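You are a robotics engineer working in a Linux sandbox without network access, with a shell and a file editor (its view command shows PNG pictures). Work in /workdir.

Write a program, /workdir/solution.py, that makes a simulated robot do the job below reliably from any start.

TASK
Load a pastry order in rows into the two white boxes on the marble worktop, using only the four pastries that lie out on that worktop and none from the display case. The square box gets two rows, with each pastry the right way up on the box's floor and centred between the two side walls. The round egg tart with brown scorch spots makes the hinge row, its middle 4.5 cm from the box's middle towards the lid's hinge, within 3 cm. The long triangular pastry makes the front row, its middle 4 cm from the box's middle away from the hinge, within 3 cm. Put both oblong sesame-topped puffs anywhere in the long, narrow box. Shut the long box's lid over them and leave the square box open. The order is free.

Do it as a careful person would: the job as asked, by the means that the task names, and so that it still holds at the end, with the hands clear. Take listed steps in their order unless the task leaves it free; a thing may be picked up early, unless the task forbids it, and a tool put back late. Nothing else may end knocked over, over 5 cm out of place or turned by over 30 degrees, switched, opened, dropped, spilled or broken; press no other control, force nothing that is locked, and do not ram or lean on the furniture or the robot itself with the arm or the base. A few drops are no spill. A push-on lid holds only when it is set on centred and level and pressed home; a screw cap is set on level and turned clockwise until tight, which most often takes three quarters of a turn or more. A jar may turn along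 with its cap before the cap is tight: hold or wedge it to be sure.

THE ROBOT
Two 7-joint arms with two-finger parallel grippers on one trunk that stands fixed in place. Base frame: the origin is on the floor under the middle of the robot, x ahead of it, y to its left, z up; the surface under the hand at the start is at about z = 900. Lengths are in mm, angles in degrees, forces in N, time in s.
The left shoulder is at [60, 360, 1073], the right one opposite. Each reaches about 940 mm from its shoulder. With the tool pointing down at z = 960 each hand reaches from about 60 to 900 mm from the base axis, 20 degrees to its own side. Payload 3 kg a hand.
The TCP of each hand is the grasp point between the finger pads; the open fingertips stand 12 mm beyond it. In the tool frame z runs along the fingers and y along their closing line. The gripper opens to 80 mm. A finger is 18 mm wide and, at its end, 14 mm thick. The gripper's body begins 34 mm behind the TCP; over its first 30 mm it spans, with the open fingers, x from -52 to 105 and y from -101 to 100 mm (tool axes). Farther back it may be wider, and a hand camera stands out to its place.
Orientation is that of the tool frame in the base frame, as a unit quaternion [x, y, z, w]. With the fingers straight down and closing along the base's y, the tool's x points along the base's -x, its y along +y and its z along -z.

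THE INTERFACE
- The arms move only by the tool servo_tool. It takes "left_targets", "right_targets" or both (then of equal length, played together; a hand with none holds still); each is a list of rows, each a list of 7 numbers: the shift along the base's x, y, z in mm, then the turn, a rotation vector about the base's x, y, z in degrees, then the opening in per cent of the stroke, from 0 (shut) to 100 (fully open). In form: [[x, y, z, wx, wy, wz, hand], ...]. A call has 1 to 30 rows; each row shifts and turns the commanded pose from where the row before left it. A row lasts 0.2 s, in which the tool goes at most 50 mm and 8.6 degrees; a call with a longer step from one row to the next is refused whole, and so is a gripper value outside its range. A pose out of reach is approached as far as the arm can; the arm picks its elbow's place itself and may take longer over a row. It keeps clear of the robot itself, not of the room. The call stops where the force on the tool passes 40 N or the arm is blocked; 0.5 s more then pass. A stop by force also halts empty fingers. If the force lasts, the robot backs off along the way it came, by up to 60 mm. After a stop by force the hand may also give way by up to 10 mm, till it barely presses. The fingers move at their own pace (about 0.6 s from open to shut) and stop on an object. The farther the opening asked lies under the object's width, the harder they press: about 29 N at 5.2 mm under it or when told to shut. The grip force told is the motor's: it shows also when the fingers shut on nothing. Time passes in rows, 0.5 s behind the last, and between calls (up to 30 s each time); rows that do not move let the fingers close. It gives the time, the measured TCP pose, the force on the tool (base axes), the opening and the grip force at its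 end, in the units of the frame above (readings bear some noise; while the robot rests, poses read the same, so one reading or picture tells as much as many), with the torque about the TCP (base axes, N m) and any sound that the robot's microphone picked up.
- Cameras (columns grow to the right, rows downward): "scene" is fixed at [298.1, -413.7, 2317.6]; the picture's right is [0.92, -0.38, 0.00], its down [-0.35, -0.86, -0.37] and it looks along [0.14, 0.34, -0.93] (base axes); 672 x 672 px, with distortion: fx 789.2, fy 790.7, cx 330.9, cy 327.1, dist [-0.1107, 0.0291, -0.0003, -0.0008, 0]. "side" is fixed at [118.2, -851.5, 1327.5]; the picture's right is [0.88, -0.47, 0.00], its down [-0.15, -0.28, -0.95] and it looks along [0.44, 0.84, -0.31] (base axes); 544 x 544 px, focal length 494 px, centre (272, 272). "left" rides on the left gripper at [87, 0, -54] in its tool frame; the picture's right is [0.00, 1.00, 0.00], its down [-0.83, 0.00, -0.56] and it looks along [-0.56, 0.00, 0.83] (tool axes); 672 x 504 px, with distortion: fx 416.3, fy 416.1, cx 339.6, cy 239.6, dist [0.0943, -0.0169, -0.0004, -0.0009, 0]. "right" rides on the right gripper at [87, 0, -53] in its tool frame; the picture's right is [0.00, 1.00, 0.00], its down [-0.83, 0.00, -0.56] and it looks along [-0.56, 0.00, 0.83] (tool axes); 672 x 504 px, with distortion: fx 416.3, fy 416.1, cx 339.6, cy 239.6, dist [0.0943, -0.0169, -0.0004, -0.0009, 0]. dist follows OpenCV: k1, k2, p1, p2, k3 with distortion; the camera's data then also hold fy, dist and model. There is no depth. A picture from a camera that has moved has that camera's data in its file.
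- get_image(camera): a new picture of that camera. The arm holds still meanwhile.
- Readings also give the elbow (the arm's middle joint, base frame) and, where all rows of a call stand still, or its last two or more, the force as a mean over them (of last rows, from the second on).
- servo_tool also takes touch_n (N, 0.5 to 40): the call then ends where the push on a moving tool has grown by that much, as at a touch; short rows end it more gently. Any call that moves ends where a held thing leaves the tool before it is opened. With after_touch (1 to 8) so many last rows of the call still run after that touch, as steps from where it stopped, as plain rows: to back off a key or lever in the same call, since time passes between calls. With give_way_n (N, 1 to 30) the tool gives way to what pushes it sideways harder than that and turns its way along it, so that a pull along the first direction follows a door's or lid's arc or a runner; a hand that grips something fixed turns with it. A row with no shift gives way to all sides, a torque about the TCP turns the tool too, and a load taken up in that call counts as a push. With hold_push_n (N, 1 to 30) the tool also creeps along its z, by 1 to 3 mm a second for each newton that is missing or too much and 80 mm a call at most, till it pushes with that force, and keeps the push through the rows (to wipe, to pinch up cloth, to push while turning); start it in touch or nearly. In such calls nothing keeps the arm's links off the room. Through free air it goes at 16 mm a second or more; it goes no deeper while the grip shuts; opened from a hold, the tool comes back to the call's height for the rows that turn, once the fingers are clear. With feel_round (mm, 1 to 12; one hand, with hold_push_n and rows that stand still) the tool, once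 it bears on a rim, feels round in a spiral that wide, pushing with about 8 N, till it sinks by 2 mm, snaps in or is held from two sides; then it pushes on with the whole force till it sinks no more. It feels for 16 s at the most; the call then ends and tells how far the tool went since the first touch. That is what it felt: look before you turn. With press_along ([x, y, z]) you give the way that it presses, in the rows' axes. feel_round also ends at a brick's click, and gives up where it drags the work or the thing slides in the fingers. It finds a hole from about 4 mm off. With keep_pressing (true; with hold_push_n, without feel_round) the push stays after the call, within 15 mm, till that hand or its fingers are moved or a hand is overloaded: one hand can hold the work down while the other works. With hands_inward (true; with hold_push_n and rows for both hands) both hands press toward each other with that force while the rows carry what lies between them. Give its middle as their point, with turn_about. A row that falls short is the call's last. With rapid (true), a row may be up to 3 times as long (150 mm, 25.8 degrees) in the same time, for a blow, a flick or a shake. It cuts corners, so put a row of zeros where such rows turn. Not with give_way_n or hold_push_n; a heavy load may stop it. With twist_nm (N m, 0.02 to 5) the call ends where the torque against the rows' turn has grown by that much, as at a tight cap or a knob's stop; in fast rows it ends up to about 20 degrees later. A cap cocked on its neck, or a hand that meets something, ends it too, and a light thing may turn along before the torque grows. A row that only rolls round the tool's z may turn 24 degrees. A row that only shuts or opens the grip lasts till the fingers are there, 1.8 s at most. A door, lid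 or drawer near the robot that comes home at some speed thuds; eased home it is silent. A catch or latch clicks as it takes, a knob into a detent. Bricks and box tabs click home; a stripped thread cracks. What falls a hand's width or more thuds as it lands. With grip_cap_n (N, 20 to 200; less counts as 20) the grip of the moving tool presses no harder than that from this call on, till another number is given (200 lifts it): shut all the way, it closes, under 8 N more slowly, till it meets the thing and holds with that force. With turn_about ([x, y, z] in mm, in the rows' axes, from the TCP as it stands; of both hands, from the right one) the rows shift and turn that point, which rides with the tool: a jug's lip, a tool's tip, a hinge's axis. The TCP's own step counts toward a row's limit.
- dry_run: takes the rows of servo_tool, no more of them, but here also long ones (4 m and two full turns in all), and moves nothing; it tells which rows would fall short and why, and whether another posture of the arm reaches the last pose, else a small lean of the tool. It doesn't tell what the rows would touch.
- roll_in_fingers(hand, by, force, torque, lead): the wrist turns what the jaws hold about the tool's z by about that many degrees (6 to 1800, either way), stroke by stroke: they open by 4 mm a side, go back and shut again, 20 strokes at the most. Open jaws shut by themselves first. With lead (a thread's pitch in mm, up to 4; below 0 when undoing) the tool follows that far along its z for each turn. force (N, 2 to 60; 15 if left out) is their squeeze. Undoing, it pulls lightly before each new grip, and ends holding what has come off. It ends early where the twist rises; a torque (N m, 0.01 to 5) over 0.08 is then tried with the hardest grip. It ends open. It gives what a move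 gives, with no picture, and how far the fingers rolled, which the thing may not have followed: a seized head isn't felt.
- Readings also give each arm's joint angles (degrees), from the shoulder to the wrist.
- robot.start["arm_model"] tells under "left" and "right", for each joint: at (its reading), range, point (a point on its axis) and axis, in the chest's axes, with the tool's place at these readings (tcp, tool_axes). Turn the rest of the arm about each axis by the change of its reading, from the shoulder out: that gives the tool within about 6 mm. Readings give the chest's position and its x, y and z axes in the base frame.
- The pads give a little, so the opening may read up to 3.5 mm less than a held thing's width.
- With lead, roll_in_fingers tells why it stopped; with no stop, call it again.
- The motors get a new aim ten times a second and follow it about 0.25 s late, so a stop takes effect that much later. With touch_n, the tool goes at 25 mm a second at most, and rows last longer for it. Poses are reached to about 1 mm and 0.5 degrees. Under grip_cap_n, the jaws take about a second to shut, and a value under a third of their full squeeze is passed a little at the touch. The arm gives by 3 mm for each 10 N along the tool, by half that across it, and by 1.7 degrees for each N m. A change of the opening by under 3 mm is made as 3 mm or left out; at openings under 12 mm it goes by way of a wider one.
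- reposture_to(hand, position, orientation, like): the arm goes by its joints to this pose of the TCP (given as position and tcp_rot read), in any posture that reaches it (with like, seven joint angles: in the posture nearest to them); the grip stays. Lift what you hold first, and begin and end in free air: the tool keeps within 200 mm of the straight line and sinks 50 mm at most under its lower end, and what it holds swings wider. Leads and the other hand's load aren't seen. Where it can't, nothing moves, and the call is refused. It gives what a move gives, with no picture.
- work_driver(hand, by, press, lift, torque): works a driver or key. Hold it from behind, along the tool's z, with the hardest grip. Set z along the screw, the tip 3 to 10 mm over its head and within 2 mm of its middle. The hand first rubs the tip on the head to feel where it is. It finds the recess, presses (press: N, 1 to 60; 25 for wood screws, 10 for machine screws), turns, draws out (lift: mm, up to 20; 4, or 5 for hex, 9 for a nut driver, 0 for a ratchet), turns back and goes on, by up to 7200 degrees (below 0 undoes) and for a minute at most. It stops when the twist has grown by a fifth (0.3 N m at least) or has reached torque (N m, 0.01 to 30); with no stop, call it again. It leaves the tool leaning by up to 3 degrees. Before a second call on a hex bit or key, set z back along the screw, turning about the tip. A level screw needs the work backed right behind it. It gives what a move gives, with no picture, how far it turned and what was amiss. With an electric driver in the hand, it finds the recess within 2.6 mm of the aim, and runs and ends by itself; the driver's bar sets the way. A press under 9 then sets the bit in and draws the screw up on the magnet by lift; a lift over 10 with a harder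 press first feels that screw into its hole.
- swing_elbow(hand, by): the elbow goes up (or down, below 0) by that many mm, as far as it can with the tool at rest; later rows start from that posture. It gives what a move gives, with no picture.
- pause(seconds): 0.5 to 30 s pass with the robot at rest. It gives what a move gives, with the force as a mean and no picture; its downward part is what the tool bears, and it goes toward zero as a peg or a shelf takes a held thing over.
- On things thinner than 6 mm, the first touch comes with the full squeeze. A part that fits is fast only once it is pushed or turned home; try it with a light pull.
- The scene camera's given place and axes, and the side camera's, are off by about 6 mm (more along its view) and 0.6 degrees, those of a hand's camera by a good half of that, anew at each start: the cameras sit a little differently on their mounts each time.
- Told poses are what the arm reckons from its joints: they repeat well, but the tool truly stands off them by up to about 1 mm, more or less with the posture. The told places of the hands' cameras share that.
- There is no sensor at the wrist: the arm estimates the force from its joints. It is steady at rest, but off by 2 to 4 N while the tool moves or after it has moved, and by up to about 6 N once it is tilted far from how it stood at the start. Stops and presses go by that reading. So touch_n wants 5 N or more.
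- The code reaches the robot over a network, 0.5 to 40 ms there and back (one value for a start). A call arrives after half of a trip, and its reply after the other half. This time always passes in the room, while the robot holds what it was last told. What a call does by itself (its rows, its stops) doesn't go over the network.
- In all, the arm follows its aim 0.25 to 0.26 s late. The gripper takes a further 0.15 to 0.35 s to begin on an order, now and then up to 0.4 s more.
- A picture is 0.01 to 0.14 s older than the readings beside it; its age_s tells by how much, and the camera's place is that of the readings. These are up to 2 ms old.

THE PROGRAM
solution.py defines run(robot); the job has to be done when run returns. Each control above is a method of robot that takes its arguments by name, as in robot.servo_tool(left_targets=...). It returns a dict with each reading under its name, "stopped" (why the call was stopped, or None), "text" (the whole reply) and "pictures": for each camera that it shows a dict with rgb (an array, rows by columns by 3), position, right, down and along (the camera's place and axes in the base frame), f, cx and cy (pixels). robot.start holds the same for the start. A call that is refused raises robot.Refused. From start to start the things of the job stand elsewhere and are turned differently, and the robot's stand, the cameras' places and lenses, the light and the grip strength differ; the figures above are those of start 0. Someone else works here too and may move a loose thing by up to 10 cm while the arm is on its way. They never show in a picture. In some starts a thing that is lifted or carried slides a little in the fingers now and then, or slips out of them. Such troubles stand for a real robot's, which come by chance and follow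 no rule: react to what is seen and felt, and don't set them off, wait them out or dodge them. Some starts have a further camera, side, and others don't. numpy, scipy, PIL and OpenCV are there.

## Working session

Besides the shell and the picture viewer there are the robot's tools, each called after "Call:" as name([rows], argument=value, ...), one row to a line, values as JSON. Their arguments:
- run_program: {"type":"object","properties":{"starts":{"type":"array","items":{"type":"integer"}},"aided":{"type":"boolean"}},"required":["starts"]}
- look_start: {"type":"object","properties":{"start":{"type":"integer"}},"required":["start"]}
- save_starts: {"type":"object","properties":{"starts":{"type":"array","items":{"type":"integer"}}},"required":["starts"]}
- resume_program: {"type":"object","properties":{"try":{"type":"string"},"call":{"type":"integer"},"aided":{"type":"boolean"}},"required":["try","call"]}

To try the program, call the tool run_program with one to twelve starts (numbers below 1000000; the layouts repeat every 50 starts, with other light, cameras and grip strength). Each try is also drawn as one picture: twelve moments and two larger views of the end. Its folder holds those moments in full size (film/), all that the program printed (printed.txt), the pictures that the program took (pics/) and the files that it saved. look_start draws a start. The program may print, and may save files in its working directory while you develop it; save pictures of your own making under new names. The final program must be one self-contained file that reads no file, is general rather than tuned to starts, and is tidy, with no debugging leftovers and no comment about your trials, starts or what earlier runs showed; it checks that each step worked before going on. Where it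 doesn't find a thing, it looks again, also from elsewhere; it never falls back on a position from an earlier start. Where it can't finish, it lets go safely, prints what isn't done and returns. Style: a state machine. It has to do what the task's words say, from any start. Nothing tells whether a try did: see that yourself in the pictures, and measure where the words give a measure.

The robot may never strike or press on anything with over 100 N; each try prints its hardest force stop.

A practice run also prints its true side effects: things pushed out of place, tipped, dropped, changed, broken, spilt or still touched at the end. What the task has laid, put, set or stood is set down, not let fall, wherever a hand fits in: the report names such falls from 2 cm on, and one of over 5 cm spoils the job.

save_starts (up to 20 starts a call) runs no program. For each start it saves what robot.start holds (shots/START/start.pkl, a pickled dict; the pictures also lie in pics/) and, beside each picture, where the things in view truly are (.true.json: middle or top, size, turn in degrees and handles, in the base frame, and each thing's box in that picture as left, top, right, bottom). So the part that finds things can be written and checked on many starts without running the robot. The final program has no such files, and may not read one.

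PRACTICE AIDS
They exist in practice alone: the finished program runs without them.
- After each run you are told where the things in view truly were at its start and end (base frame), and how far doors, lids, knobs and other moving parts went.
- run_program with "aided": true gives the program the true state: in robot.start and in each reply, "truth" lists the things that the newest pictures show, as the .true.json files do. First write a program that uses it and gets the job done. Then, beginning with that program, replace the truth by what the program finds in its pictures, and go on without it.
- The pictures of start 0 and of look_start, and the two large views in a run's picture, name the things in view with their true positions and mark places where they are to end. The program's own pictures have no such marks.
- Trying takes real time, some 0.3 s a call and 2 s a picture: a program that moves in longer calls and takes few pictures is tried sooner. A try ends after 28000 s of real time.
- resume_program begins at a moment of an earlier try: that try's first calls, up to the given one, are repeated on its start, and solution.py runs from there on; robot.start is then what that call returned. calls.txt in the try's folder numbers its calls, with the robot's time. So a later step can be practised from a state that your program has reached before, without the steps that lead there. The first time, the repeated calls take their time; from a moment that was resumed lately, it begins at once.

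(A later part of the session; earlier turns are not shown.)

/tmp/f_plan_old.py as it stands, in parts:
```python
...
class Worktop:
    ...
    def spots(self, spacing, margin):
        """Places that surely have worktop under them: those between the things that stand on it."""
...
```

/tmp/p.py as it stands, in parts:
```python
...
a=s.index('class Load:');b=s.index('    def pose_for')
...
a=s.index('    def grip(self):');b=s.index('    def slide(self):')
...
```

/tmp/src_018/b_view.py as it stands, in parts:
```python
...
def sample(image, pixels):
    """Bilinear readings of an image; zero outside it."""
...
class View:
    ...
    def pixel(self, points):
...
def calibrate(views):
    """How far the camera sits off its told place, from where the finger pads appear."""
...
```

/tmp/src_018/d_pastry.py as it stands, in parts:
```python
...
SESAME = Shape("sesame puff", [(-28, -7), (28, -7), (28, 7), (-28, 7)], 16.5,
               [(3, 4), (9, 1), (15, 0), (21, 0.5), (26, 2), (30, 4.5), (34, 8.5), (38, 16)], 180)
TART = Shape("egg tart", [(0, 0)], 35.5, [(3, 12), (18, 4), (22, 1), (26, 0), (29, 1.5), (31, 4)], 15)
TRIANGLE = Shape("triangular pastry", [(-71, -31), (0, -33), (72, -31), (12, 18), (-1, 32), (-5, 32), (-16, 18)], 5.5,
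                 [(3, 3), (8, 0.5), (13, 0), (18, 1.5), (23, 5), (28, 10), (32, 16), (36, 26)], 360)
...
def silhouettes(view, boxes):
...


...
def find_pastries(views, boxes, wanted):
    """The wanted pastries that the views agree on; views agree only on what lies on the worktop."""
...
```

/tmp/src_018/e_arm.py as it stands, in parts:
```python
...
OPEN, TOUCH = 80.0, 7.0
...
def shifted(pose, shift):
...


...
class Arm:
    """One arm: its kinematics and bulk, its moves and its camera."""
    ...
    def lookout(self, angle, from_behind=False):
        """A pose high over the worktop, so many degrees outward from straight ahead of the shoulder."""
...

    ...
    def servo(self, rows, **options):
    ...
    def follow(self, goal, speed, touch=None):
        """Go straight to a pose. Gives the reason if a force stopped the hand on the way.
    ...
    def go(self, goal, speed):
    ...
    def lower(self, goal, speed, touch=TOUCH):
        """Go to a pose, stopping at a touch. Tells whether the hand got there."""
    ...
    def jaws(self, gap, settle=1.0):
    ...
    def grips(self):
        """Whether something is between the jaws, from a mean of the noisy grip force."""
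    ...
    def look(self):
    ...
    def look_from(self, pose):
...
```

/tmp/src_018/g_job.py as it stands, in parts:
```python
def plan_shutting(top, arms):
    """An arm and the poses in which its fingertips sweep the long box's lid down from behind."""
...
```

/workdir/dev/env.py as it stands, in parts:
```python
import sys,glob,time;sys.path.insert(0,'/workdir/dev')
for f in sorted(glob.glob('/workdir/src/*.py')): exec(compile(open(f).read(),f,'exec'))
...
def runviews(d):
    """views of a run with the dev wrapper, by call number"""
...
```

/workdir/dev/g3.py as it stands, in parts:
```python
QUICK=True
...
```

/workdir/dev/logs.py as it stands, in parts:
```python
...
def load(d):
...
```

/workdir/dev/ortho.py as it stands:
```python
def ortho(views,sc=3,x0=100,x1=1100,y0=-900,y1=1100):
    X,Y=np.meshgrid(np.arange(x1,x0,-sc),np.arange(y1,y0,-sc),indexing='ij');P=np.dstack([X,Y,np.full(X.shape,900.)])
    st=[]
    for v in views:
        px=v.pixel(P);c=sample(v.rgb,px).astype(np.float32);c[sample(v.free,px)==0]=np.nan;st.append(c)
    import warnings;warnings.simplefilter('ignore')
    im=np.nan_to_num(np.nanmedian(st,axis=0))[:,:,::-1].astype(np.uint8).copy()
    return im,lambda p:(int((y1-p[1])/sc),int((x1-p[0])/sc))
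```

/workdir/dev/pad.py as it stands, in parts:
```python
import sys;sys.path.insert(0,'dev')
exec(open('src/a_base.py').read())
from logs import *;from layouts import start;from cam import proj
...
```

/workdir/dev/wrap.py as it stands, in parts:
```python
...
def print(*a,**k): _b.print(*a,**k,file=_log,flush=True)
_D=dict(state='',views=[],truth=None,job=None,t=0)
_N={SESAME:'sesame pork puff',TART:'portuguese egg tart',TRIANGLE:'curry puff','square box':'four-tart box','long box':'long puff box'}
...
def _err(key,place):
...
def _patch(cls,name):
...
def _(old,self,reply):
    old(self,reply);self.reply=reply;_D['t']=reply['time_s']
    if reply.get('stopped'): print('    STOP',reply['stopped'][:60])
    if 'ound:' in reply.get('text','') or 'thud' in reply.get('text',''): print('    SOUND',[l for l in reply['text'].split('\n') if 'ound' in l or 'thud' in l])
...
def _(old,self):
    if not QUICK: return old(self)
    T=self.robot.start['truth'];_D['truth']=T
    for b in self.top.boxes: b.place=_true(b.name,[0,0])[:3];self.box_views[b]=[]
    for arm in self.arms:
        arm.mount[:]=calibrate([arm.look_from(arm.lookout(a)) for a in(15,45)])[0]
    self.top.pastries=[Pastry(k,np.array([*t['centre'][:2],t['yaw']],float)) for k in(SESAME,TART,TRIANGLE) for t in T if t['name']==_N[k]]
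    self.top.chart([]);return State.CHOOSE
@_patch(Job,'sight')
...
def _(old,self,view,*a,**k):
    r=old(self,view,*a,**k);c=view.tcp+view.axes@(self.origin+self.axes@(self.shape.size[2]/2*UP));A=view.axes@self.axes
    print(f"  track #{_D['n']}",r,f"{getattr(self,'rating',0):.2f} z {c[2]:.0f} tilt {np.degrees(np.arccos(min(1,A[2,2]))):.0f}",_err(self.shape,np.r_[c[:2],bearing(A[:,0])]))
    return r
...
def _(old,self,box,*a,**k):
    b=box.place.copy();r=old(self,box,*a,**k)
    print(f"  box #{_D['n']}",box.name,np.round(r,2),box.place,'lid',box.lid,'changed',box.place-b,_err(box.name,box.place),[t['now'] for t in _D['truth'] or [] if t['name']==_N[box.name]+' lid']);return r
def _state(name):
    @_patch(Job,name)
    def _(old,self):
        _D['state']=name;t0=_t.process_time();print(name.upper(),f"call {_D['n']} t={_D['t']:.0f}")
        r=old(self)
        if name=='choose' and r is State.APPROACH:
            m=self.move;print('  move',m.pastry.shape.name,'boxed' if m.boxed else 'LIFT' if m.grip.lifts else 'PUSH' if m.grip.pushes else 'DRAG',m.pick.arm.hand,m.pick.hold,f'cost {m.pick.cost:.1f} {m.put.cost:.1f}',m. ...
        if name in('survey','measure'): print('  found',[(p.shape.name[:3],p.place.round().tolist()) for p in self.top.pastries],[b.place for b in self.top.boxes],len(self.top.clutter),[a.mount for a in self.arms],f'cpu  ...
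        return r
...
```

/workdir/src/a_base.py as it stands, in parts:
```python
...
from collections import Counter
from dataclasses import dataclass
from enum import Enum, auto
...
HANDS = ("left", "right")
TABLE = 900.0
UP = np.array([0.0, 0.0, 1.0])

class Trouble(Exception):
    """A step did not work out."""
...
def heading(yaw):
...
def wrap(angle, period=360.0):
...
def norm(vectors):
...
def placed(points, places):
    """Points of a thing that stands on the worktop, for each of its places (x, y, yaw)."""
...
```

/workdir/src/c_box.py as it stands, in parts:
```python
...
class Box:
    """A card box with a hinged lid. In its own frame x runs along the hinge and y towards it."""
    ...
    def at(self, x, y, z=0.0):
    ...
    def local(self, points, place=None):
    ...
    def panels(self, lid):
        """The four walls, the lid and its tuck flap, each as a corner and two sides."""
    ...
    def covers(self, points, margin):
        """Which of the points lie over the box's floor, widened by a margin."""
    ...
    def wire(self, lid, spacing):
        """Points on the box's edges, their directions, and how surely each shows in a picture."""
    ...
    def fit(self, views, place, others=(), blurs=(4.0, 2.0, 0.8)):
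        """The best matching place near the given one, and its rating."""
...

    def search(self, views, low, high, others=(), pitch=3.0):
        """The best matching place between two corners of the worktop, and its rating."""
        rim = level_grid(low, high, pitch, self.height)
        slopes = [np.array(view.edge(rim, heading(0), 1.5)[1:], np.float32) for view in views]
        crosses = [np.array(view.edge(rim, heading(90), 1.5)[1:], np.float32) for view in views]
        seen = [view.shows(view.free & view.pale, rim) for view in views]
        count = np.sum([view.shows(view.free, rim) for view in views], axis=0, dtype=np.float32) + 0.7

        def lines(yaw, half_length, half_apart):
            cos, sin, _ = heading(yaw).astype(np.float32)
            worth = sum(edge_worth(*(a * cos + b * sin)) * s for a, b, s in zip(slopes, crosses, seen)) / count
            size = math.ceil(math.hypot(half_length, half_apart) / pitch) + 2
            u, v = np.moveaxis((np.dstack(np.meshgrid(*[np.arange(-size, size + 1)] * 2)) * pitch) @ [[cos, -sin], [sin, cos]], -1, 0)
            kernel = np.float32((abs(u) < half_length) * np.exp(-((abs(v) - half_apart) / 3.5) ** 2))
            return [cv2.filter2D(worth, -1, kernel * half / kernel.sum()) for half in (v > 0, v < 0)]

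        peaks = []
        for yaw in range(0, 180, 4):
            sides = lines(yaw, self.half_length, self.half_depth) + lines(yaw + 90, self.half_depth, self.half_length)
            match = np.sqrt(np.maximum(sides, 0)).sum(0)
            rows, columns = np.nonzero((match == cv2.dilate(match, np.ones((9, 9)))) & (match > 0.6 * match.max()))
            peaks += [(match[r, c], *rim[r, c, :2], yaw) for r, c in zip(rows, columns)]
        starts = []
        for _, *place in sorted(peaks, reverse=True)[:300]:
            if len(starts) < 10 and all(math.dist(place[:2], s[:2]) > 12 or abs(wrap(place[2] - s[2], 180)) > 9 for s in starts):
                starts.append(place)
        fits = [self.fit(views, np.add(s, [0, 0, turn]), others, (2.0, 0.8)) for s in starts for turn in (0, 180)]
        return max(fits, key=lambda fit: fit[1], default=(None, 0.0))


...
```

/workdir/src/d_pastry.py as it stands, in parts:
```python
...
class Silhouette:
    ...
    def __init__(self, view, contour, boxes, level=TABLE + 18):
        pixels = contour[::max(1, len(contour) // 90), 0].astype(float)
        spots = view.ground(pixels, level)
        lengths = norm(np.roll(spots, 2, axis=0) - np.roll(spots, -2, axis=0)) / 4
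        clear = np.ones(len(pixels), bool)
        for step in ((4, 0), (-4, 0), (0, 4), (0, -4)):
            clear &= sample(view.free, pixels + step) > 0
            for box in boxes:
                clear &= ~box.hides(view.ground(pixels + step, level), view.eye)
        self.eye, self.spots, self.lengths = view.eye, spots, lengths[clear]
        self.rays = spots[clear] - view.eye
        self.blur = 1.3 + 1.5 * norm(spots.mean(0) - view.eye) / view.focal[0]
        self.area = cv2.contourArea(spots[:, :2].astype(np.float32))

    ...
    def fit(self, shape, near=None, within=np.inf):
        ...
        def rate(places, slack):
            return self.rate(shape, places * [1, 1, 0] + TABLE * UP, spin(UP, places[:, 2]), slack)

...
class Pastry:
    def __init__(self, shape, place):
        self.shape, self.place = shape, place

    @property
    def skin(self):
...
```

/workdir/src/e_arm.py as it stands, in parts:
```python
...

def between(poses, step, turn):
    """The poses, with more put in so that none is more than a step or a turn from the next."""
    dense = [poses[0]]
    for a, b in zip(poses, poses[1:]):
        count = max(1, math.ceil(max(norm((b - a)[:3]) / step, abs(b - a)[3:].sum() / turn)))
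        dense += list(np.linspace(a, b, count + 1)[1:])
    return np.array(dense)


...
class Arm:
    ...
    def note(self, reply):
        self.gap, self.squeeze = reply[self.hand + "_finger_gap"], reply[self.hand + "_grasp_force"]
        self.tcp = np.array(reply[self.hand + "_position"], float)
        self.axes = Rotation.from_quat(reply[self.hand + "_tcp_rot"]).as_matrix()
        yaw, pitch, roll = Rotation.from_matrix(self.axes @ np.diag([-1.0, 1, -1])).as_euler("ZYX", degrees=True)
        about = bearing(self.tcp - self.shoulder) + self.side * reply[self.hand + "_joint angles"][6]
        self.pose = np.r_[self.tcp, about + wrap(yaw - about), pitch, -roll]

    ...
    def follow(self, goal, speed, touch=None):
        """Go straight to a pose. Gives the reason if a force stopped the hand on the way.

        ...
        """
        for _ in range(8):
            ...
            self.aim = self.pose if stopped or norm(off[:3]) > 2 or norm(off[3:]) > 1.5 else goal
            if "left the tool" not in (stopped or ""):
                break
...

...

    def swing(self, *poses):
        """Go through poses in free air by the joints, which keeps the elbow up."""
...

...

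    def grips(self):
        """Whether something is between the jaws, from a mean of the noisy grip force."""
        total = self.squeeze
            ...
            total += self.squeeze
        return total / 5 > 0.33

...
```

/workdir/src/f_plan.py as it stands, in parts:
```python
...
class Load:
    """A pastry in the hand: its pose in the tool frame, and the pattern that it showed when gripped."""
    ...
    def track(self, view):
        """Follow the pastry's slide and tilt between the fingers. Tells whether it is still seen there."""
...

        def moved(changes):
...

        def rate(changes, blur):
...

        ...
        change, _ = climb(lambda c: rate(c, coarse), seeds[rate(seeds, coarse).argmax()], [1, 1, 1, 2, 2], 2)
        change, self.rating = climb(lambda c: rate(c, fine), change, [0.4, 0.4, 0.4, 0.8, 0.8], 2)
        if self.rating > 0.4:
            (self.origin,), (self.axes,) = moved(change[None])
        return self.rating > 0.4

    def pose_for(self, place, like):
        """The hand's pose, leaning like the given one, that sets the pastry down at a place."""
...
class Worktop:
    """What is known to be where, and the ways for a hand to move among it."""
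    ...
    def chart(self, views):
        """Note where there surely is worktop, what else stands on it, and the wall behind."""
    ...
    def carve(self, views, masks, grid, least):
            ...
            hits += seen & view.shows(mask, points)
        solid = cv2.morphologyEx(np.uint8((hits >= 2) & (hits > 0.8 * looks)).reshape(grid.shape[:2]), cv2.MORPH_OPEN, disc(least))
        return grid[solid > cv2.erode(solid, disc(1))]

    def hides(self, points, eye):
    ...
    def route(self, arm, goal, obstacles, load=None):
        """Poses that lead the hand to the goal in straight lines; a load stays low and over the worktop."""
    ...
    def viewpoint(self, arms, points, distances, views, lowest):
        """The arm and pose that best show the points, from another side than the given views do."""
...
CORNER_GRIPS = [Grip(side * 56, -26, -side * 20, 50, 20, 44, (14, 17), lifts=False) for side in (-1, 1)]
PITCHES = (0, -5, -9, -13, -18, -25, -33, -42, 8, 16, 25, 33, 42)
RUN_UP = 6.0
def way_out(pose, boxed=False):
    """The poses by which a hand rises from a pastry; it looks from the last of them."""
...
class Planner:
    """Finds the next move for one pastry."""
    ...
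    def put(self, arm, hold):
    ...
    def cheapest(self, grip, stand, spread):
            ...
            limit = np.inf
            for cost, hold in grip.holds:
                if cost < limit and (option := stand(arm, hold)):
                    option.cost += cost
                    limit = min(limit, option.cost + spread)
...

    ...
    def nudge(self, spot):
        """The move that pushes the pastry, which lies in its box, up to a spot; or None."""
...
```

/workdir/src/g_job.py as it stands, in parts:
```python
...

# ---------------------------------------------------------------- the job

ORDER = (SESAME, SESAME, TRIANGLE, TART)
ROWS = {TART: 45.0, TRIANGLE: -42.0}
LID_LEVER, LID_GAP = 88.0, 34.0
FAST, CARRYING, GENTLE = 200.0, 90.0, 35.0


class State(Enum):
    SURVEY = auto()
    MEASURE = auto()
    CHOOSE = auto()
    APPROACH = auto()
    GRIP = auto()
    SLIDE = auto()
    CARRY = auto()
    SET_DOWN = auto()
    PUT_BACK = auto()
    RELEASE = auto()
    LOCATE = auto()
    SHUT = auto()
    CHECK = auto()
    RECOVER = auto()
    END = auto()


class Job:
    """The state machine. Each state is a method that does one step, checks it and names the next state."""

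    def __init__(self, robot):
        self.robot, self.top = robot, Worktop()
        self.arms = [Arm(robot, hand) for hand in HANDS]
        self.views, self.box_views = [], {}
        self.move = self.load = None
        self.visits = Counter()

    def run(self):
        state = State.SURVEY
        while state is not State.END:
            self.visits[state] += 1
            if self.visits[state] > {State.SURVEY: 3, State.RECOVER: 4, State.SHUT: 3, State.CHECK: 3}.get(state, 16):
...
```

View /tmp/m.png

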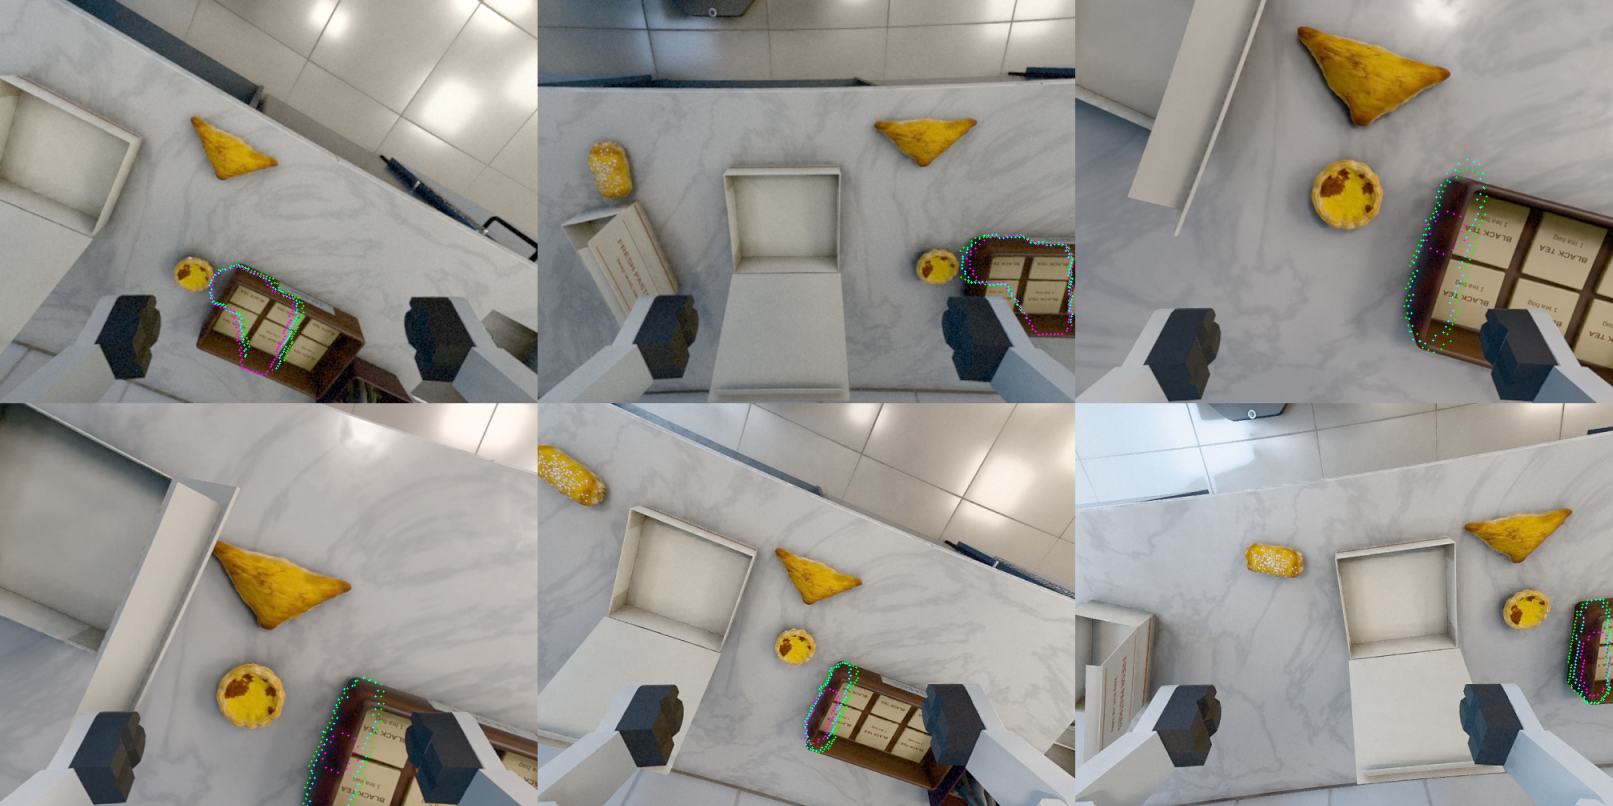

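```bash
cd /workdir && export OMP_NUM_THREADS=1 OPENBLAS_NUM_THREADS=1; python - <<'EOF'
import sys;sys.path.insert(0,'dev');from sub import sub
f='src/f_plan.py'
sub(f,'np.uint8((hits >= 2) & (hits > 0.8 * looks))','np.uint8(hits > 0.74 * looks)')
sub(f,'''        change, self.rating = climb(lambda c: rate(c, fine), change, [0.4, 0.4, 0.4, 0.8, 0.8], 2)
        if self.rating > 0.4:
            (self.origin,), (self.axes,) = moved(change[None])
        return self.rating > 0.4
''','''        change, rating = climb(lambda c: rate(c, fine), change, [0.4, 0.4, 0.4, 0.8, 0.8], 2)
        if rating > 0.4:
            (self.origin,), (self.axes,) = moved(change[None])
        return rating > 0.4
''')
sub(f,'PITCHES = (0, -5, -9, -13, -18, -25, -33, -42, 8, 16, 25, 33, 42)','PITCHES = (0, -5, -9, -13, -18, -25, -33, 8, 16, 25, 33, 42, 52)')
sub(f,'''            for cost, hold in grip.holds:
                if cost''','''            for cost, hold in grip.holds:
                cost += 2 * self.pastry.failures[arm, hold]
                if cost''')
f='src/d_pastry.py'
sub(f,'''        self.shape, self.place = shape, place
''','''        self.shape, self.place = shape, place
        self.failures = Counter()
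''')
sub(f,'''        self.area = cv2''','''        self.floor = TABLE + FLOOR * any(box.covers(spots.mean(0), 0) for box in boxes)
        self.area = cv2''')
sub(f,'places * [1, 1, 0] + TABLE * UP, spin','places * [1, 1, 0] + self.floor * UP, spin')
sub('src/a_base.py','TABLE = 900.0\n','TABLE, FLOOR = 900.0, 4.0\n')
f='src/c_box.py'
sub(f,'''    def search(self''','''    def lid_angle(self, views):
        """The angle at which the views agree on the lid's print, or None if they do not show it."""
        prints = []
        for view in views:
            red, _, blue = view.tint
            prints.append((cv2.GaussianBlur(red - blue, (0, 0), 4) - cv2.GaussianBlur(red - blue, (0, 0), 12)) * view.free)
        shares = np.array(list(itertools.product(np.linspace(0.03, 0.97, 50), repeat=2)))
        matches = []
        for angle in range(-6, 70):
            corner, *sides = self.panels(angle)[4]
            points = placed(corner + shares @ sides, self.place)
            seen = [sample(image, view.pixel(points)) for image, view in zip(prints, views)]
            matches.append((np.mean([a @ b / (norm(a) * norm(b) + 1) for a, b in itertools.combinations(seen, 2)]), angle))
        match, angle = max(matches)
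        return max(angle, 0) if match > 0.4 else None

    def search(self''')
f='src/e_arm.py'
sub(f,'''        self.tcp = np.array(reply''','''        self.support = reply[self.hand + "_ft_force"][2]
        self.tcp = np.array(reply''')
sub(f,'''    def swing(self''','''    def sink(self, z):
        """Go down to a height in small steps, feeling at rest after each. Tells whether the hand got there."""
        free, count = self.support, math.ceil((self.aim[2] - z) / 2.5)
        step = np.r_[(z - self.aim[2]) / count * UP, 0, 0, 0]
        for _ in range(count):
            self.aim = self.pose if self.servo([step]) else self.aim + step
            if self.support - free > TOUCH + 2:
                return False
        return True

    def swing(self''')
sub(f,'''    def grips(self):
        """Whether something is between the jaws, from a mean of the noisy grip force."""''','''    def pinch(self):
        """The force between the jaws, as a mean of the noisy readings."""''')
sub(f,'return total / 5 > 0.33','return total / 5')
EOF
python - <<'EOF'
s=open('/workdir/src/g_job.py').read()
head=s[:s.index('# ---------------------------------------------------------------- the job')]
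open('/workdir/src/g_job.py','w').write(head+'''# ---------------------------------------------------------------- the job

ORDER = (SESAME, SESAME, TRIANGLE, TART)
ROWS = {TART: 45.0, TRIANGLE: -42.0}
LID_LEVER, LID_GAP, LID_SHUT = 88.0, 34.0, 4
BRISK, GENTLE = 90.0, 35.0


class State(Enum):
    SURVEY = auto()
    MEASURE = auto()
    CHOOSE = auto()
    APPROACH = auto()
    GRIP = auto()
    SLIDE = auto()
    CARRY = auto()
    SET_DOWN = auto()
    PUT_BACK = auto()
    RELEASE = auto()
    LOCATE = auto()
    SHUT = auto()
    CHECK = auto()
    RECOVER = auto()
    FINISH = auto()
    END = auto()


PATIENCE = {State.SURVEY: 5, State.CHOOSE: 40, State.CHECK: 4, State.RECOVER: 8}


class Job:
    """The state machine. Each state is a method that does one step, checks it and names the next state."""

    def __init__(self, robot):
        self.robot, self.top = robot, Worktop()
        self.arms = [Arm(robot, hand) for hand in HANDS]
        self.views, self.visits = [], Counter()
        self.move = self.load = self.failed = None

    def run(self):
        state = State.SURVEY
        while state is not State.END:
            self.visits[state] += 1
            if self.visits[state] > PATIENCE.get(state, math.inf):
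                state = State.FINISH
            try:
                state = getattr(self, state.name.lower())()
            except (Trouble, self.robot.Refused) as trouble:
                print(f"{state.name}: {trouble}")
                self.failed, state = state, State.RECOVER

    # ------------------------------------------------------------ moving

    def park(self, arm):
        if norm(arm.aim - arm.lookout(45)) > 20:
            if self.top.pastries:
                self.travel(arm, arm.lookout(45), alone=False)
            else:
                arm.swing(arm.lookout(45))

    def travel(self, arm, goal, alone=True):
        for other in self.arms:
            if alone and other is not arm:
                self.park(other)
        obstacles = self.top.obstacles(self.load and self.move.pastry)
        way = [arm.aim, *self.top.route(arm, goal, obstacles, self.load)]
        arm.swing(*between(way, 150, 90)[1:])

    def withdraw(self):
        """Set down what is held right where the hand is, and take both hands up out of the way."""
        if self.load:
            arm, self.load = self.move.pick.arm, None
            with suppress(self.robot.Refused):
                arm.lower(at_height(arm.aim, self.move.pick.pose[2]), GENTLE)
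                arm.jaws(self.move.grip.release)
            self.move.pastry.place = np.r_[arm.tcp[:2], self.move.pastry.place[2]]
        for arm in self.arms:
            with suppress(Trouble, self.robot.Refused):
                if arm.tcp[2] < TABLE + 65:
                    arm.follow(way_out(arm.aim)[2], GENTLE, 2 * TOUCH)
                self.park(arm)

    def wedge(self, arm, gap, pose):
        """Ease the set jaws down the pastry's sides, which presses it less than closing them on it."""
        if not arm.lower(at_height(pose, TABLE + 34), GENTLE):
            return False
        arm.jaws(gap + 3.2)
        arm.go(at_height(pose, TABLE + 44), GENTLE)
        arm.jaws(gap)
        arm.asked += 1.0  # Too small a change to move the jaws; it keeps them from clamping once they touch.
        return arm.sink(pose[2])

    def setback(self, state):
        """Note that the move failed, so that the next plan prefers another hold."""
        self.move.pastry.failures[self.move.pick.arm, self.move.pick.hold] += 1
        return state

    # ------------------------------------------------------------ looking

    def inspect(self, points, distances, views, lowest=TABLE):
        arm, pose = self.top.viewpoint(self.arms, points, distances, views, lowest)
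        self.travel(arm, pose)
        arm.jaws(OPEN)
        return arm.look()

    def go_round(self, box, distances, lowest=TABLE):
        views = []
        for _ in range(3):
            views.append(self.inspect(placed(box.wire(0, 15)[0], box.place), distances, views, lowest))
        return views

    def measure_box(self, box, distances, lowest=TABLE):
        """Update a box's place, and that of its contents, from new views all round it. Gives the views."""
        views, others = self.go_round(box, distances, lowest), [b for b in self.top.boxes if b is not box]
        place, rating = box.fit(views, box.place, others)
        if rating < 0.35:
            place, rating = box.search(views, box.place - 250, box.place + 250, others)
        if rating < 0.25:
            raise Trouble(f"the {box.name} is not in sight")
        for pastry in self.top.pastries:
            if box.covers(np.r_[pastry.place[:2], TABLE], -15):
                spot = placed(box.local(np.r_[pastry.place[:2], TABLE])[None], place)[0]
                pastry.place = np.r_[spot[:2], pastry.place[2] + wrap(place[2] - box.place[2])]
        box.place = place
        return views

    def in_place(self, box, view):
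        """Whether a view shows the box where it is thought to be."""
        place, rating = box.fit([view], box.place, [b for b in self.top.boxes if b is not box])
        return rating > 0.25 and norm((place - box.place) * [1, 1, 2]) < 6

    def sight(self, pastry, view, within):
        """Update the pastry's place from a view. Tells whether it was there to be seen."""
        others = [p.place for p in self.top.pastries if p is not pastry]
        fits = [s.fit(pastry.shape, pastry.place, within) for s in silhouettes(view, self.top.boxes)]
        fits = [(place, rating) for place, rating in fits
                if rating > 0.35 and all(math.dist(place[:2], other[:2]) > 30 for other in others)]
        if fits:
            place, _ = max(fits, key=lambda fit: fit[1])
            turn = 0 if pastry.shape is TART else wrap(place[2] - pastry.place[2], pastry.shape.symmetry)
            pastry.place = np.r_[place[:2], pastry.place[2] + turn]
        return bool(fits)

    def take_stock(self):
        """Find the pastries and the clutter in the views; what lies under the shut lid stays as it is."""
        covered = [p for p in self.top.pastries if self.lid_is_shut() and p.shape is SESAME]
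        self.top.pastries = covered + find_pastries(self.views, self.top.boxes, ORDER[len(covered):])
        self.top.chart(self.views)

    def holds_well(self, view):
        return self.load.track(view) and self.load.tilt < 14 and self.load.origin @ -self.load.level < 32

    # ------------------------------------------------------------ progress

    def box_for(self, pastry):
        return self.top.long if pastry.shape is SESAME else self.top.square

    def inside(self, pastry):
        return self.box_for(pastry).covers(np.r_[pastry.place[:2], TABLE], -15)

    def packed(self, pastry, within=None):
        if pastry.shape is SESAME:
            return self.inside(pastry)
        off = math.dist(pastry.place[:2], self.top.square.at(0, ROWS[pastry.shape])[:2])
        return off < (within or (18 if pastry.shape is TART else 11))

    def lid_is_shut(self):
        return self.top.long.lid <= LID_SHUT

    def plan(self, pastries):
        """The next move for any of some pastries of one kind, or None."""
        planners = [Planner(self.top, self.arms, pastry) for pastry in pastries]
        nudges = (planner.nudge(self.top.square.at(0, ROWS[planner.shape])) for planner in planners if self.inside(planner.pastry))
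        return (next(filter(None, nudges), None)
                or min(filter(None, map(Planner.direct, planners)), key=lambda m: m.pick.cost + m.put.cost, default=None)
                or next(filter(None, map(Planner.staging, planners)), None))

    # ------------------------------------------------------------ states

    def survey(self):
        """Look over the whole worktop from high up with both hands' cameras."""
        self.views, turn = [], 7 * (self.visits[State.SURVEY] - 1)
        for arm in self.arms:
            self.park(arm)
            arm.jaws(OPEN)
        for arm in self.arms:
            views = [arm.look_from(arm.lookout(angle + turn)) for angle in (-35, -5, 25, 55, 80 - turn)]
            arm.swing(arm.lookout(45))
            if not arm.mount.any():
                arm.mount[:] = calibrate(views[:3])[0]
            self.views += views
        places = np.array([p.place[:2] for p in find_pastries(self.views, (), ORDER) + self.top.pastries])
        if len(places) == 0:
            raise Trouble("no pastry in sight")
        for arm in self.arms:
            poses = [arm.lookout(angle + turn, from_behind=True) for angle in (-35, -10, 15, 40, 65)]
            self.views += [arm.look_from(pose) for pose in poses if norm(places - pose[:2]).min() < 300]
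            arm.swing(arm.lookout(45))
        for i, box in enumerate(self.top.boxes[:1 if self.lid_is_shut() else 2]):
            place, _ = box.search(self.views, places.min(0) - 250, places.max(0) + 350, self.top.boxes[:i])
            if place is None:
                raise Trouble(f"the {box.name} is not in sight")
            box.place = place
        self.take_stock()
        return State.MEASURE

    def measure(self):
        """Take a closer look at the open boxes, and count the pastries."""
        for box in self.top.boxes[:1 if self.lid_is_shut() else 2]:
            self.views += self.measure_box(box, (300, 380), lowest=TABLE + 250)
        self.take_stock()
        return State.CHOOSE if len(self.top.pastries) == len(ORDER) or self.visits[State.SURVEY] > 2 else State.SURVEY

    def choose(self):
        """Plan the next step: the puffs, the lid over them, the front row, and then the hinge row."""
        puffs = sum(pastry.shape is SESAME and self.packed(pastry) for pastry in self.top.pastries)
        if puffs == ORDER.count(SESAME) and not self.lid_is_shut() and self.visits[State.SHUT] < 3:
            return State.SHUT
        for shape in dict.fromkeys(ORDER):
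            self.move = self.plan([p for p in self.top.pastries
                                   if p.shape is shape and not self.packed(p) and sum(p.failures.values()) < 8])
            if self.move:
                return State.APPROACH
        return State.CHECK

    def approach(self):
        """Come down over the pastry in stages, each time looking whether it is where the hand is going."""
        move, arm, stage = self.move, self.move.pick.arm, 2
        planner = Planner(self.top, self.arms, move.pastry)
        self.travel(arm, way_out(move.pick.pose)[stage])
        arm.jaws(move.grip.wide)
        for _ in range(8):
            before = move.pick.pose
            seen = self.sight(move.pastry, arm.look(), 110 if stage == 2 else 20)
            pick = seen and planner.pick(arm, move.grip, move.pick.hold, near=before)
            if not pick or norm(pick.pose - before) > (25 if stage == 2 else 8):
                arm.go(way_out(before)[2], BRISK)
                return self.setback(State.CHOOSE if seen else State.LOCATE)
            move.pick = pick
            stage -= norm(pick.pose - before) < 3 * stage
            arm.go(way_out(pick.pose)[max(stage, 1)], BRISK)
            if stage == 0:
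                return State.GRIP
        raise Trouble(f"the {move.pastry.shape.name} does not stay in one place")

    def grip(self):
        """Bring the fingers onto the pastry, and note how it looks between them."""
        move, arm = self.move, self.move.pick.arm
        if not (self.wedge(arm, move.grip.holding, move.pick.pose) if move.grip.wedges else arm.lower(move.pick.pose, GENTLE)):
            return self.setback(State.RELEASE)
        if not move.grip.wedges:
            arm.jaws(move.grip.holding, 2.0)
        if not move.grip.lifts:
            return State.SLIDE
        # The jaws centre what they grip.
        place, across = move.pastry.place, heading(arm.pose[3] + 90)
        move.pastry.place = place + across * ((arm.tcp - place) @ across)
        self.load = Load(move.pastry.shape, move.pastry.place, arm.look())
        return State.CARRY

    def slide(self):
        """Push or draw the pastry along without lifting it."""
        move, arm = self.move, self.move.pick.arm
        arrived = arm.lower(move.put.pose, GENTLE)
        move.pastry.place = move.put.place
        if move.grip.pushes:
            arm.go(shifted(arm.aim, -RUN_UP * heading(move.put.place[2] + move.grip.turn)), GENTLE)
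        return State.RELEASE if arrived else self.setback(State.RELEASE)

    def carry(self):
        """Lift the pastry, see that it comes along, and take it to over its new place."""
        move, arm = self.move, self.move.pick.arm
        for pose in (shifted(move.pick.pose, 16 * UP), way_out(move.pick.pose)[2]):
            arm.go(pose, GENTLE * 1.5)
            if not self.holds_well(arm.look()):
                return State.PUT_BACK
        self.travel(arm, way_out(move.put.pose, move.boxed)[2])
        return State.SET_DOWN

    def set_down(self):
        """Lower the pastry onto its place, allowing for how it now sits between the fingers."""
        move, arm = self.move, self.move.pick.arm
        if not self.holds_well(arm.look()):
            return State.PUT_BACK
        pose = self.load.pose_for(move.put.place, move.put.pose)
        arm.go(at_height(pose, arm.aim[2]), GENTLE)
        if not arm.lower(pose, GENTLE):
            arm.go(way_out(pose, move.boxed)[2], GENTLE)
            return State.PUT_BACK
        move.pastry.place = move.put.place
        return State.RELEASE

    def put_back(self):
        """Bring a pastry that sits badly in the jaws back to where it was taken from."""
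        move, arm = self.move, self.move.pick.arm
        if arm.pinch() < 0.33:
            self.load = None
            return self.setback(State.LOCATE)
        if math.dist(arm.tcp[:2], move.pick.pose[:2]) > 5:
            self.travel(arm, way_out(move.pick.pose)[1])
        arm.lower(shifted(move.pick.pose, 4 * UP), GENTLE / 2)
        return self.setback(State.RELEASE)

    def release(self):
        move, arm = self.move, self.move.pick.arm
        arm.jaws(move.grip.release)
        self.load = None
        for pose in way_out(arm.aim, self.inside(move.pastry))[1:]:
            arm.go(pose, BRISK)
        return State.LOCATE

    def locate(self):
        """See where the pastry lies now, from up to three sides, and whether its box has stayed put."""
        pastry, box, views = self.move.pastry, self.box_for(self.move.pastry), []
        for distances in ((200, 260), (300, 380), (300, 380)):
            views.append(self.inspect(pastry.skin, distances, views))
            if self.sight(pastry, views[-1], 130):
                if self.inside(pastry) and not self.in_place(box, views[-1]):
                    self.sight(pastry, self.measure_box(box, (260, 320))[-1], 30)
                return State.CHOOSE
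        return State.SURVEY

    def shut(self):
        """Sweep the long box's lid down with the fingertips, and see how far it went."""
        box = self.top.long
        if self.visits[State.SHUT] == 1:
            self.measure_box(box, (220, 280))
        arm, poses = plan_shutting(self.top, self.arms)
        self.travel(arm, poses[0])
        arm.jaws(LID_GAP)
        for pose, speed in zip(poses[1:], [GENTLE] * (len(poses) - 2) + [8]):
            if arm.follow(pose, speed, TOUCH + 3 * self.visits[State.SHUT]):
                break
        arm.go(shifted(arm.aim, 50 * UP), BRISK)
        angle = box.lid_angle(self.go_round(box, (220, 280)))
        box.lid = box.lid if angle is None else angle
        return State.CHOOSE

    def check(self):
        """Measure both rows in the square box once more."""
        rows = [p for p in self.top.pastries if p.shape in ROWS and self.packed(p)]
        views = self.measure_box(self.top.square, (260, 320))
        for pastry in rows:
            clearest = sorted(views, key=lambda view: self.top.hides(pastry.skin, view.eye).mean())
            if not any(self.sight(pastry, view, 60) for view in clearest):
                return State.SURVEY
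        return State.FINISH if all(map(self.packed, rows)) else State.CHOOSE

    def recover(self):
        """After a fault, put back what is held, clear the hands and look at everything afresh."""
        if self.load and self.failed is not State.PUT_BACK:
            return State.PUT_BACK
        self.withdraw()
        return State.SURVEY

    def finish(self):
        self.withdraw()
        undone = Counter(ORDER) - Counter(p.shape for p in self.top.pastries if self.packed(p, within=28))
        for shape, count in undone.items():
            print(f"Not done: {count} {shape.name} not in its place.")
        if not self.lid_is_shut():
            print("Not done: the long box's lid is not shut.")
        return State.END


def run(robot):
    Job(robot).run()
''')
import sys;sys.path.insert(0,'/workdir/dev');from sub import sub
sub('src/a_base.py','from dataclasses','from contextlib import suppress\nfrom dataclasses')
sub('src/e_arm.py','def between(','''def at_height(pose, z):
    return np.r_[pose[:2], z, pose[3:]]


def between(''')
f='dev/wrap.py'
sub(f,';self.box_views[b]=[]','')
sub(f,"    self.top.chart([]);return State.CHOOSE","    w=self.top;a=wrap(w.pastries[-1].place[2]+90,180);w.find_wall=lambda v:(a,(w.feet@heading(a)).min()+560);w.chart([]);del w.find_wall;return State.CHOOSE")
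sub(f,"if not QUICK: return old(self)","if not QUICK or self.top.pastries: return old(self)")
sub(f,'''{getattr(self,'rating',0):.2f}''','''{_D['climb']:.2f}''')
sub(f,'box.name,np.round(r,2),','''box.name,f"{_D['climb']:.2f}",''')
sub(f,'def _state(name):','''_climb=climb
def climb(*a):
    r=_climb(*a);_D['climb']=r[1];_D['best']=r[0];return r
@_patch(Job,'in_place')
def _(old,self,box,view):
    r=old(self,box,view);print(f"  in_place #{_D['n']}",r,f"{_D['climb']:.2f}",_D['best']-box.place,_err(box.name,box.place));return r
@_patch(Box,'lid_angle')
def _(old,self,views):
    r=old(self,views);print(f"  lid #{_D['n']}",r,[t['now'] for t in _D['truth'] or [] if t['name']==_N[self.name]+' lid'],_err(self.name,self.place));return r
@_patch(Arm,'sink')
def _(old,self,z):
    r=old(self,z);print(f"    sink #{_D['n']}",r,self.tcp[2],self.gap,self.squeeze);return r
@_patch(Arm,'pinch')
def _(old,self):
    r=old(self);print(f"  pinch {r:.2f} gap",self.gap);return r
def _state(name):''')
EOF
cat > dev/rep.py <<'EOF'
"""short report of runs: python dev/rep.py 020"""
import sys,glob,re
for d in sorted(glob.glob(f'/workdir/runs/{sys.argv[1]}*'),key=lambda d:int(d.split('start')[1])):
    L=open(d+'/out.txt').read().split('\n');o=[]
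    for l in L:
        w=l.split()
        if not w: continue
        if w[0] in('SURVEY','PUT_BACK','RECOVER','SHUT','CHECK'): o.append(w[0]+'@'+w[2])
        elif w[0]=='move': m=re.search(r'move (...).*? (boxed|LIFT|PUSH|DRAG) (.)\w+ (\(.*?\)) cost (\S+) (\S+)',l);o.append(f"{m[1]}{'' if m[2]=='boxed' else m[2]}:{m[3]}{m[4].replace(' ','')}c{float(m[5])+float(m[6]):.0f}")
        elif w[0] in('sight','track','in_place','sink') and w[2]=='False': o.append('!'+w[0]+w[1])
        elif w[0]=='lid': o.append('lid'+w[2]+w[3])
        elif w[0]=='STOP' and 'left the' not in l and 'held' not in l: o.append('stop')
        elif w[0]=='SOUND': o.append('thud')
        elif w[0].endswith(':') or w[0] in('Not','Traceback'): o.append('<'+l[:110]+'>')
        elif w[0]=='END': o.append(f't{float(w[4]):.0f} cpu{float(w[6]):.0f}')
    print(d.split('/')[-1],' '.join(o))
EOF
sed -i "s/reply\['stopped'\]\[:60\]/reply['stopped'][:90]/" dev/wrap.py
python - <<'EOF'
exec(open('/workdir/dev/env.py').read())
V=runviews('018_start22');vs=[V[n]() for n in(243,246,250)]
b=Box('l',190,100,52,0);b.place=np.array([620,-287.5,-86.])
_m=max
def max(*a,**k):
    if len(a)==1 and len(a[0])==76: print([(round(float(m),2),x) for m,x in a[0][:20:2]+a[0][20::10]])
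    return _m(*a,**k)
print(b.lid_angle(vs));print(b.lid_angle([V[n]() for n in(198,203,207)]))
EOF
dev/mk ''
```

```text
[(0.2, -6), (0.25, -4), (0.31, -2), (0.53, 0), (0.5, 2), (0.3, 4), (0.23, 6), (0.21, 8), (0.13, 10), (0.14, 12), (0.15, 14), (-0.01, 24), (0.12, 34), (0.07, 44), (0.03, 54), (0.01, 64)]
1
[(-0.01, -6), (-0.06, -4), (-0.08, -2), (-0.07, 0), (-0.06, 2), (-0.05, 4), (-0.05, 6), (-0.05, 8), (-0.03, 10), (-0.01, 12), (0.0, 14), (-0.01, 24), (-0.02, 34), (0.01, 44), (0.01, 54), (-0.01, 64)]
None
built
```

```bash
cd /workdir && sed -i 's/(red - blue, (0, 0), 4) - cv2.GaussianBlur(red - blue, (0, 0), 12)/(red - blue, (0, 0), 6) - cv2.GaussianBlur(red - blue, (0, 0), 18)/' src/c_box.py && dev/mk ''
```

```text
built
```

Call:
run_program(starts=[11,0,4,15], aided=true)

```text
start 11: the program ran to its end; ended at 510 s after 380 calls; force stops 0; side effects: none; picture: runs/020_start11/film.png
truly, at the start (base frame, mm): portuguese egg tart middle [657.0, 243.0, 915.0], turned 12.0 degrees; four-tart box top [568.0, 18.0, 901.0], turned -97.0 degrees; curry puff middle [465.0, 323.0, 918.0], turned -97.0 degrees; sesame pork puff middle [410.0, -244.0, 919.0], turned 119.0 degrees; long puff box top [559.0, -384.0, 901.0], turned -97.0 degrees; sesame pork puff middle [352.0, -399.0, 919.0], turned 176.0 degrees; long puff box lid middle [616.0, -391.0, 1008.0], turned to 98.0 degrees (shut 0.0, open 115.0); four-tart box lid middle [698.0, 2.0, 1038.0], turned to 115.0 degrees (shut 0.0, open 115.0); four-tart box middle [568.0, 18.0, 925.0], turned -97.0 degrees; long puff box middle [559.0, -384.0, 926.0], turned -97.0 degrees; tongs middle [487.0, -603.0, 915.0], turned -7.0 degrees
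truly, at the end (base frame, mm): portuguese egg tart middle [614.0, 12.0, 919.0], turned 67.0 degrees; four-tart box top [568.0, 18.0, 901.0], turned -97.0 degrees; curry puff middle [526.0, 21.0, 922.0], turned -98.0 degrees; sesame pork puff middle [557.0, -419.0, 923.0], turned -7.0 degrees; long puff box top [560.0, -385.0, 901.0], turned -96.0 degrees; sesame pork puff middle [566.0, -347.0, 923.0], turned -8.0 degrees; long puff box lid middle [555.0, -384.0, 952.0], turned to -0.0 degrees (shut 0.0, open 115.0)
truly, parts that move: long puff box lid turns from 0 (shut) to 115 (open) degrees: 98 at the start, -0 to 98 on the way, -0 at the end; four-tart box lid turns from 0 (shut) to 115 (open) degrees: 115 at the start, 115 to 115 on the way, 115 at the end

start 0: the program ran to its end; ended at 596 s after 465 calls; force stops 0; side effects: none; picture: runs/020_start0/film.png
truly, at the start (base frame, mm): portuguese egg tart middle [656.0, 321.0, 915.0], turned -117.0 degrees; four-tart box top [636.0, 88.0, 901.0], turned -86.0 degrees; curry puff middle [471.0, 408.0, 918.0], turned -86.0 degrees; sesame pork puff middle [664.0, -48.0, 919.0], turned -162.0 degrees; long puff box top [705.0, -308.0, 901.0], turned -86.0 degrees; sesame pork puff middle [474.0, -285.0, 919.0], turned -87.0 degrees; long puff box lid middle [762.0, -304.0, 1008.0], turned to 98.0 degrees (shut 0.0, open 115.0); four-tart box lid middle [767.0, 97.0, 1038.0], turned to 115.0 degrees (shut 0.0, open 115.0); four-tart box middle [636.0, 88.0, 925.0], turned -86.0 degrees; long puff box middle [705.0, -308.0, 926.0], turned -86.0 degrees
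truly, at the end (base frame, mm): portuguese egg tart middle [686.0, 91.0, 919.0], turned -61.0 degrees; four-tart box top [636.0, 88.0, 901.0], turned -86.0 degrees; curry puff middle [595.0, 81.0, 922.0], turned -83.0 degrees; sesame pork puff middle [707.0, -267.0, 923.0], turned -176.0 degrees; sesame pork puff middle [714.0, -344.0, 923.0], turned -179.0 degrees; long puff box lid middle [703.0, -309.0, 952.0], turned to -0.0 degrees (shut 0.0, open 115.0)
truly, parts that move: long puff box lid turns from 0 (shut) to 115 (open) degrees: 98 at the start, -0 to 98 on the way, -0 at the end; four-tart box lid turns from 0 (shut) to 115 (open) degrees: 115 at the start, 115 to 115 on the way, 115 at the end

start 4: the program ran to its end; ended at 244 s after 172 calls; force stops 0; side effects: pork puff is still touched; picture: runs/020_start4/film.png
truly, at the start (base frame, mm): portuguese egg tart middle [537.0, 525.0, 915.0], turned -122.0 degrees; four-tart box top [624.0, 257.0, 901.0], turned 87.0 degrees; curry puff middle [476.0, 307.0, 918.0], turned -93.0 degrees; sesame pork puff middle [595.0, 102.0, 919.0], turned 91.0 degrees; long puff box top [624.0, -159.0, 901.0], turned 179.0 degrees; sesame pork puff middle [438.0, 10.0, 919.0], turned 112.0 degrees; long puff box lid middle [623.0, -216.0, 1008.0], turned to 98.0 degrees (shut 0.0, open 115.0); four-tart box lid middle [493.0, 264.0, 1038.0], turned to 115.0 degrees (shut 0.0, open 115.0); long puff box middle [624.0, -159.0, 926.0], turned 179.0 degrees; four-tart box middle [624.0, 257.0, 925.0], turned 87.0 degrees; tongs middle [588.0, -324.0, 915.0], turned -3.0 degrees
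truly, at the end (base frame, mm): portuguese egg tart middle [537.0, 525.0, 915.0], turned -122.0 degrees; four-tart box top [624.0, 257.0, 901.0], turned 87.0 degrees; curry puff middle [476.0, 307.0, 918.0], turned -93.0 degrees; sesame pork puff middle [596.0, 101.0, 919.0], turned 92.0 degrees; sesame pork puff middle [586.0, -163.0, 923.0], turned 86.0 degrees; long puff box lid middle [623.0, -218.0, 1008.0], turned to 98.0 degrees (shut 0.0, open 115.0); four-tart box middle [624.0, 257.0, 925.0], turned 87.0 degrees; four-tart box lid middle [493.0, 264.0, 1038.0], turned to 115.0 degrees (shut 0.0, open 115.0); long puff box middle [624.0, -161.0, 926.0], turned 180.0 degrees; deep steel pan middle [647.0, 278.0, 713.0], turned -93.0 degrees; deep steel pan middle [623.0, -142.0, 713.0], turned -93.0 degrees; tongs middle [588.0, -324.0, 915.0], turned -3.0 degrees
truly, parts that move: long puff box lid turns from 0 (shut) to 115 (open) degrees: 98 at the start, 98 to 98 on the way, 98 at the end; four-tart box lid turns from 0 (shut) to 115 (open) degrees: 115 at the start, 115 to 115 on the way, 115 at the end
EXCEPTION

start 15: the program ran to its end; ended at 1143 s after 809 calls; force stops 0; side effects: none; picture: runs/020_start15/film.png
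truly, at the start (base frame, mm): portuguese egg tart middle [649.0, 440.0, 915.0], turned 10.0 degrees; four-tart box top [608.0, 282.0, 901.0], turned -12.0 degrees; curry puff middle [432.0, 372.0, 918.0], turned -94.0 degrees; sesame pork puff middle [543.0, -154.0, 919.0], turned 155.0 degrees; long puff box top [638.0, -6.0, 901.0], turned 96.0 degrees; sesame pork puff middle [412.0, -177.0, 919.0], turned 138.0 degrees; long puff box lid middle [581.0, -13.0, 1008.0], turned to 98.0 degrees (shut 0.0, open 115.0); long puff box middle [638.0, -6.0, 926.0], turned 96.0 degrees; four-tart box lid middle [636.0, 410.0, 1038.0], turned to 115.0 degrees (shut 0.0, open 115.0); tongs middle [544.0, -307.0, 915.0], turned -4.0 degrees; four-tart box middle [608.0, 282.0, 925.0], turned -12.0 degrees
truly, at the end (base frame, mm): portuguese egg tart middle [649.0, 440.0, 915.0], turned 10.0 degrees; four-tart box top [608.0, 282.0, 901.0], turned -12.0 degrees; curry puff middle [596.0, 242.0, 922.0], turned 168.0 degrees; sesame pork puff middle [629.0, 29.0, 923.0], turned 6.0 degrees; sesame pork puff middle [635.0, -47.0, 923.0], turned 4.0 degrees; long puff box lid middle [639.0, -7.0, 952.0], turned to -0.0 degrees (shut 0.0, open 115.0)
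truly, parts that move: long puff box lid turns from 0 (shut) to 115 (open) degrees: 98 at the start, -0 to 98 on the way, -0 at the end; four-tart box lid turns from 0 (shut) to 115 (open) degrees: 115 at the start, 115 to 115 on the way, 115 at the end
```

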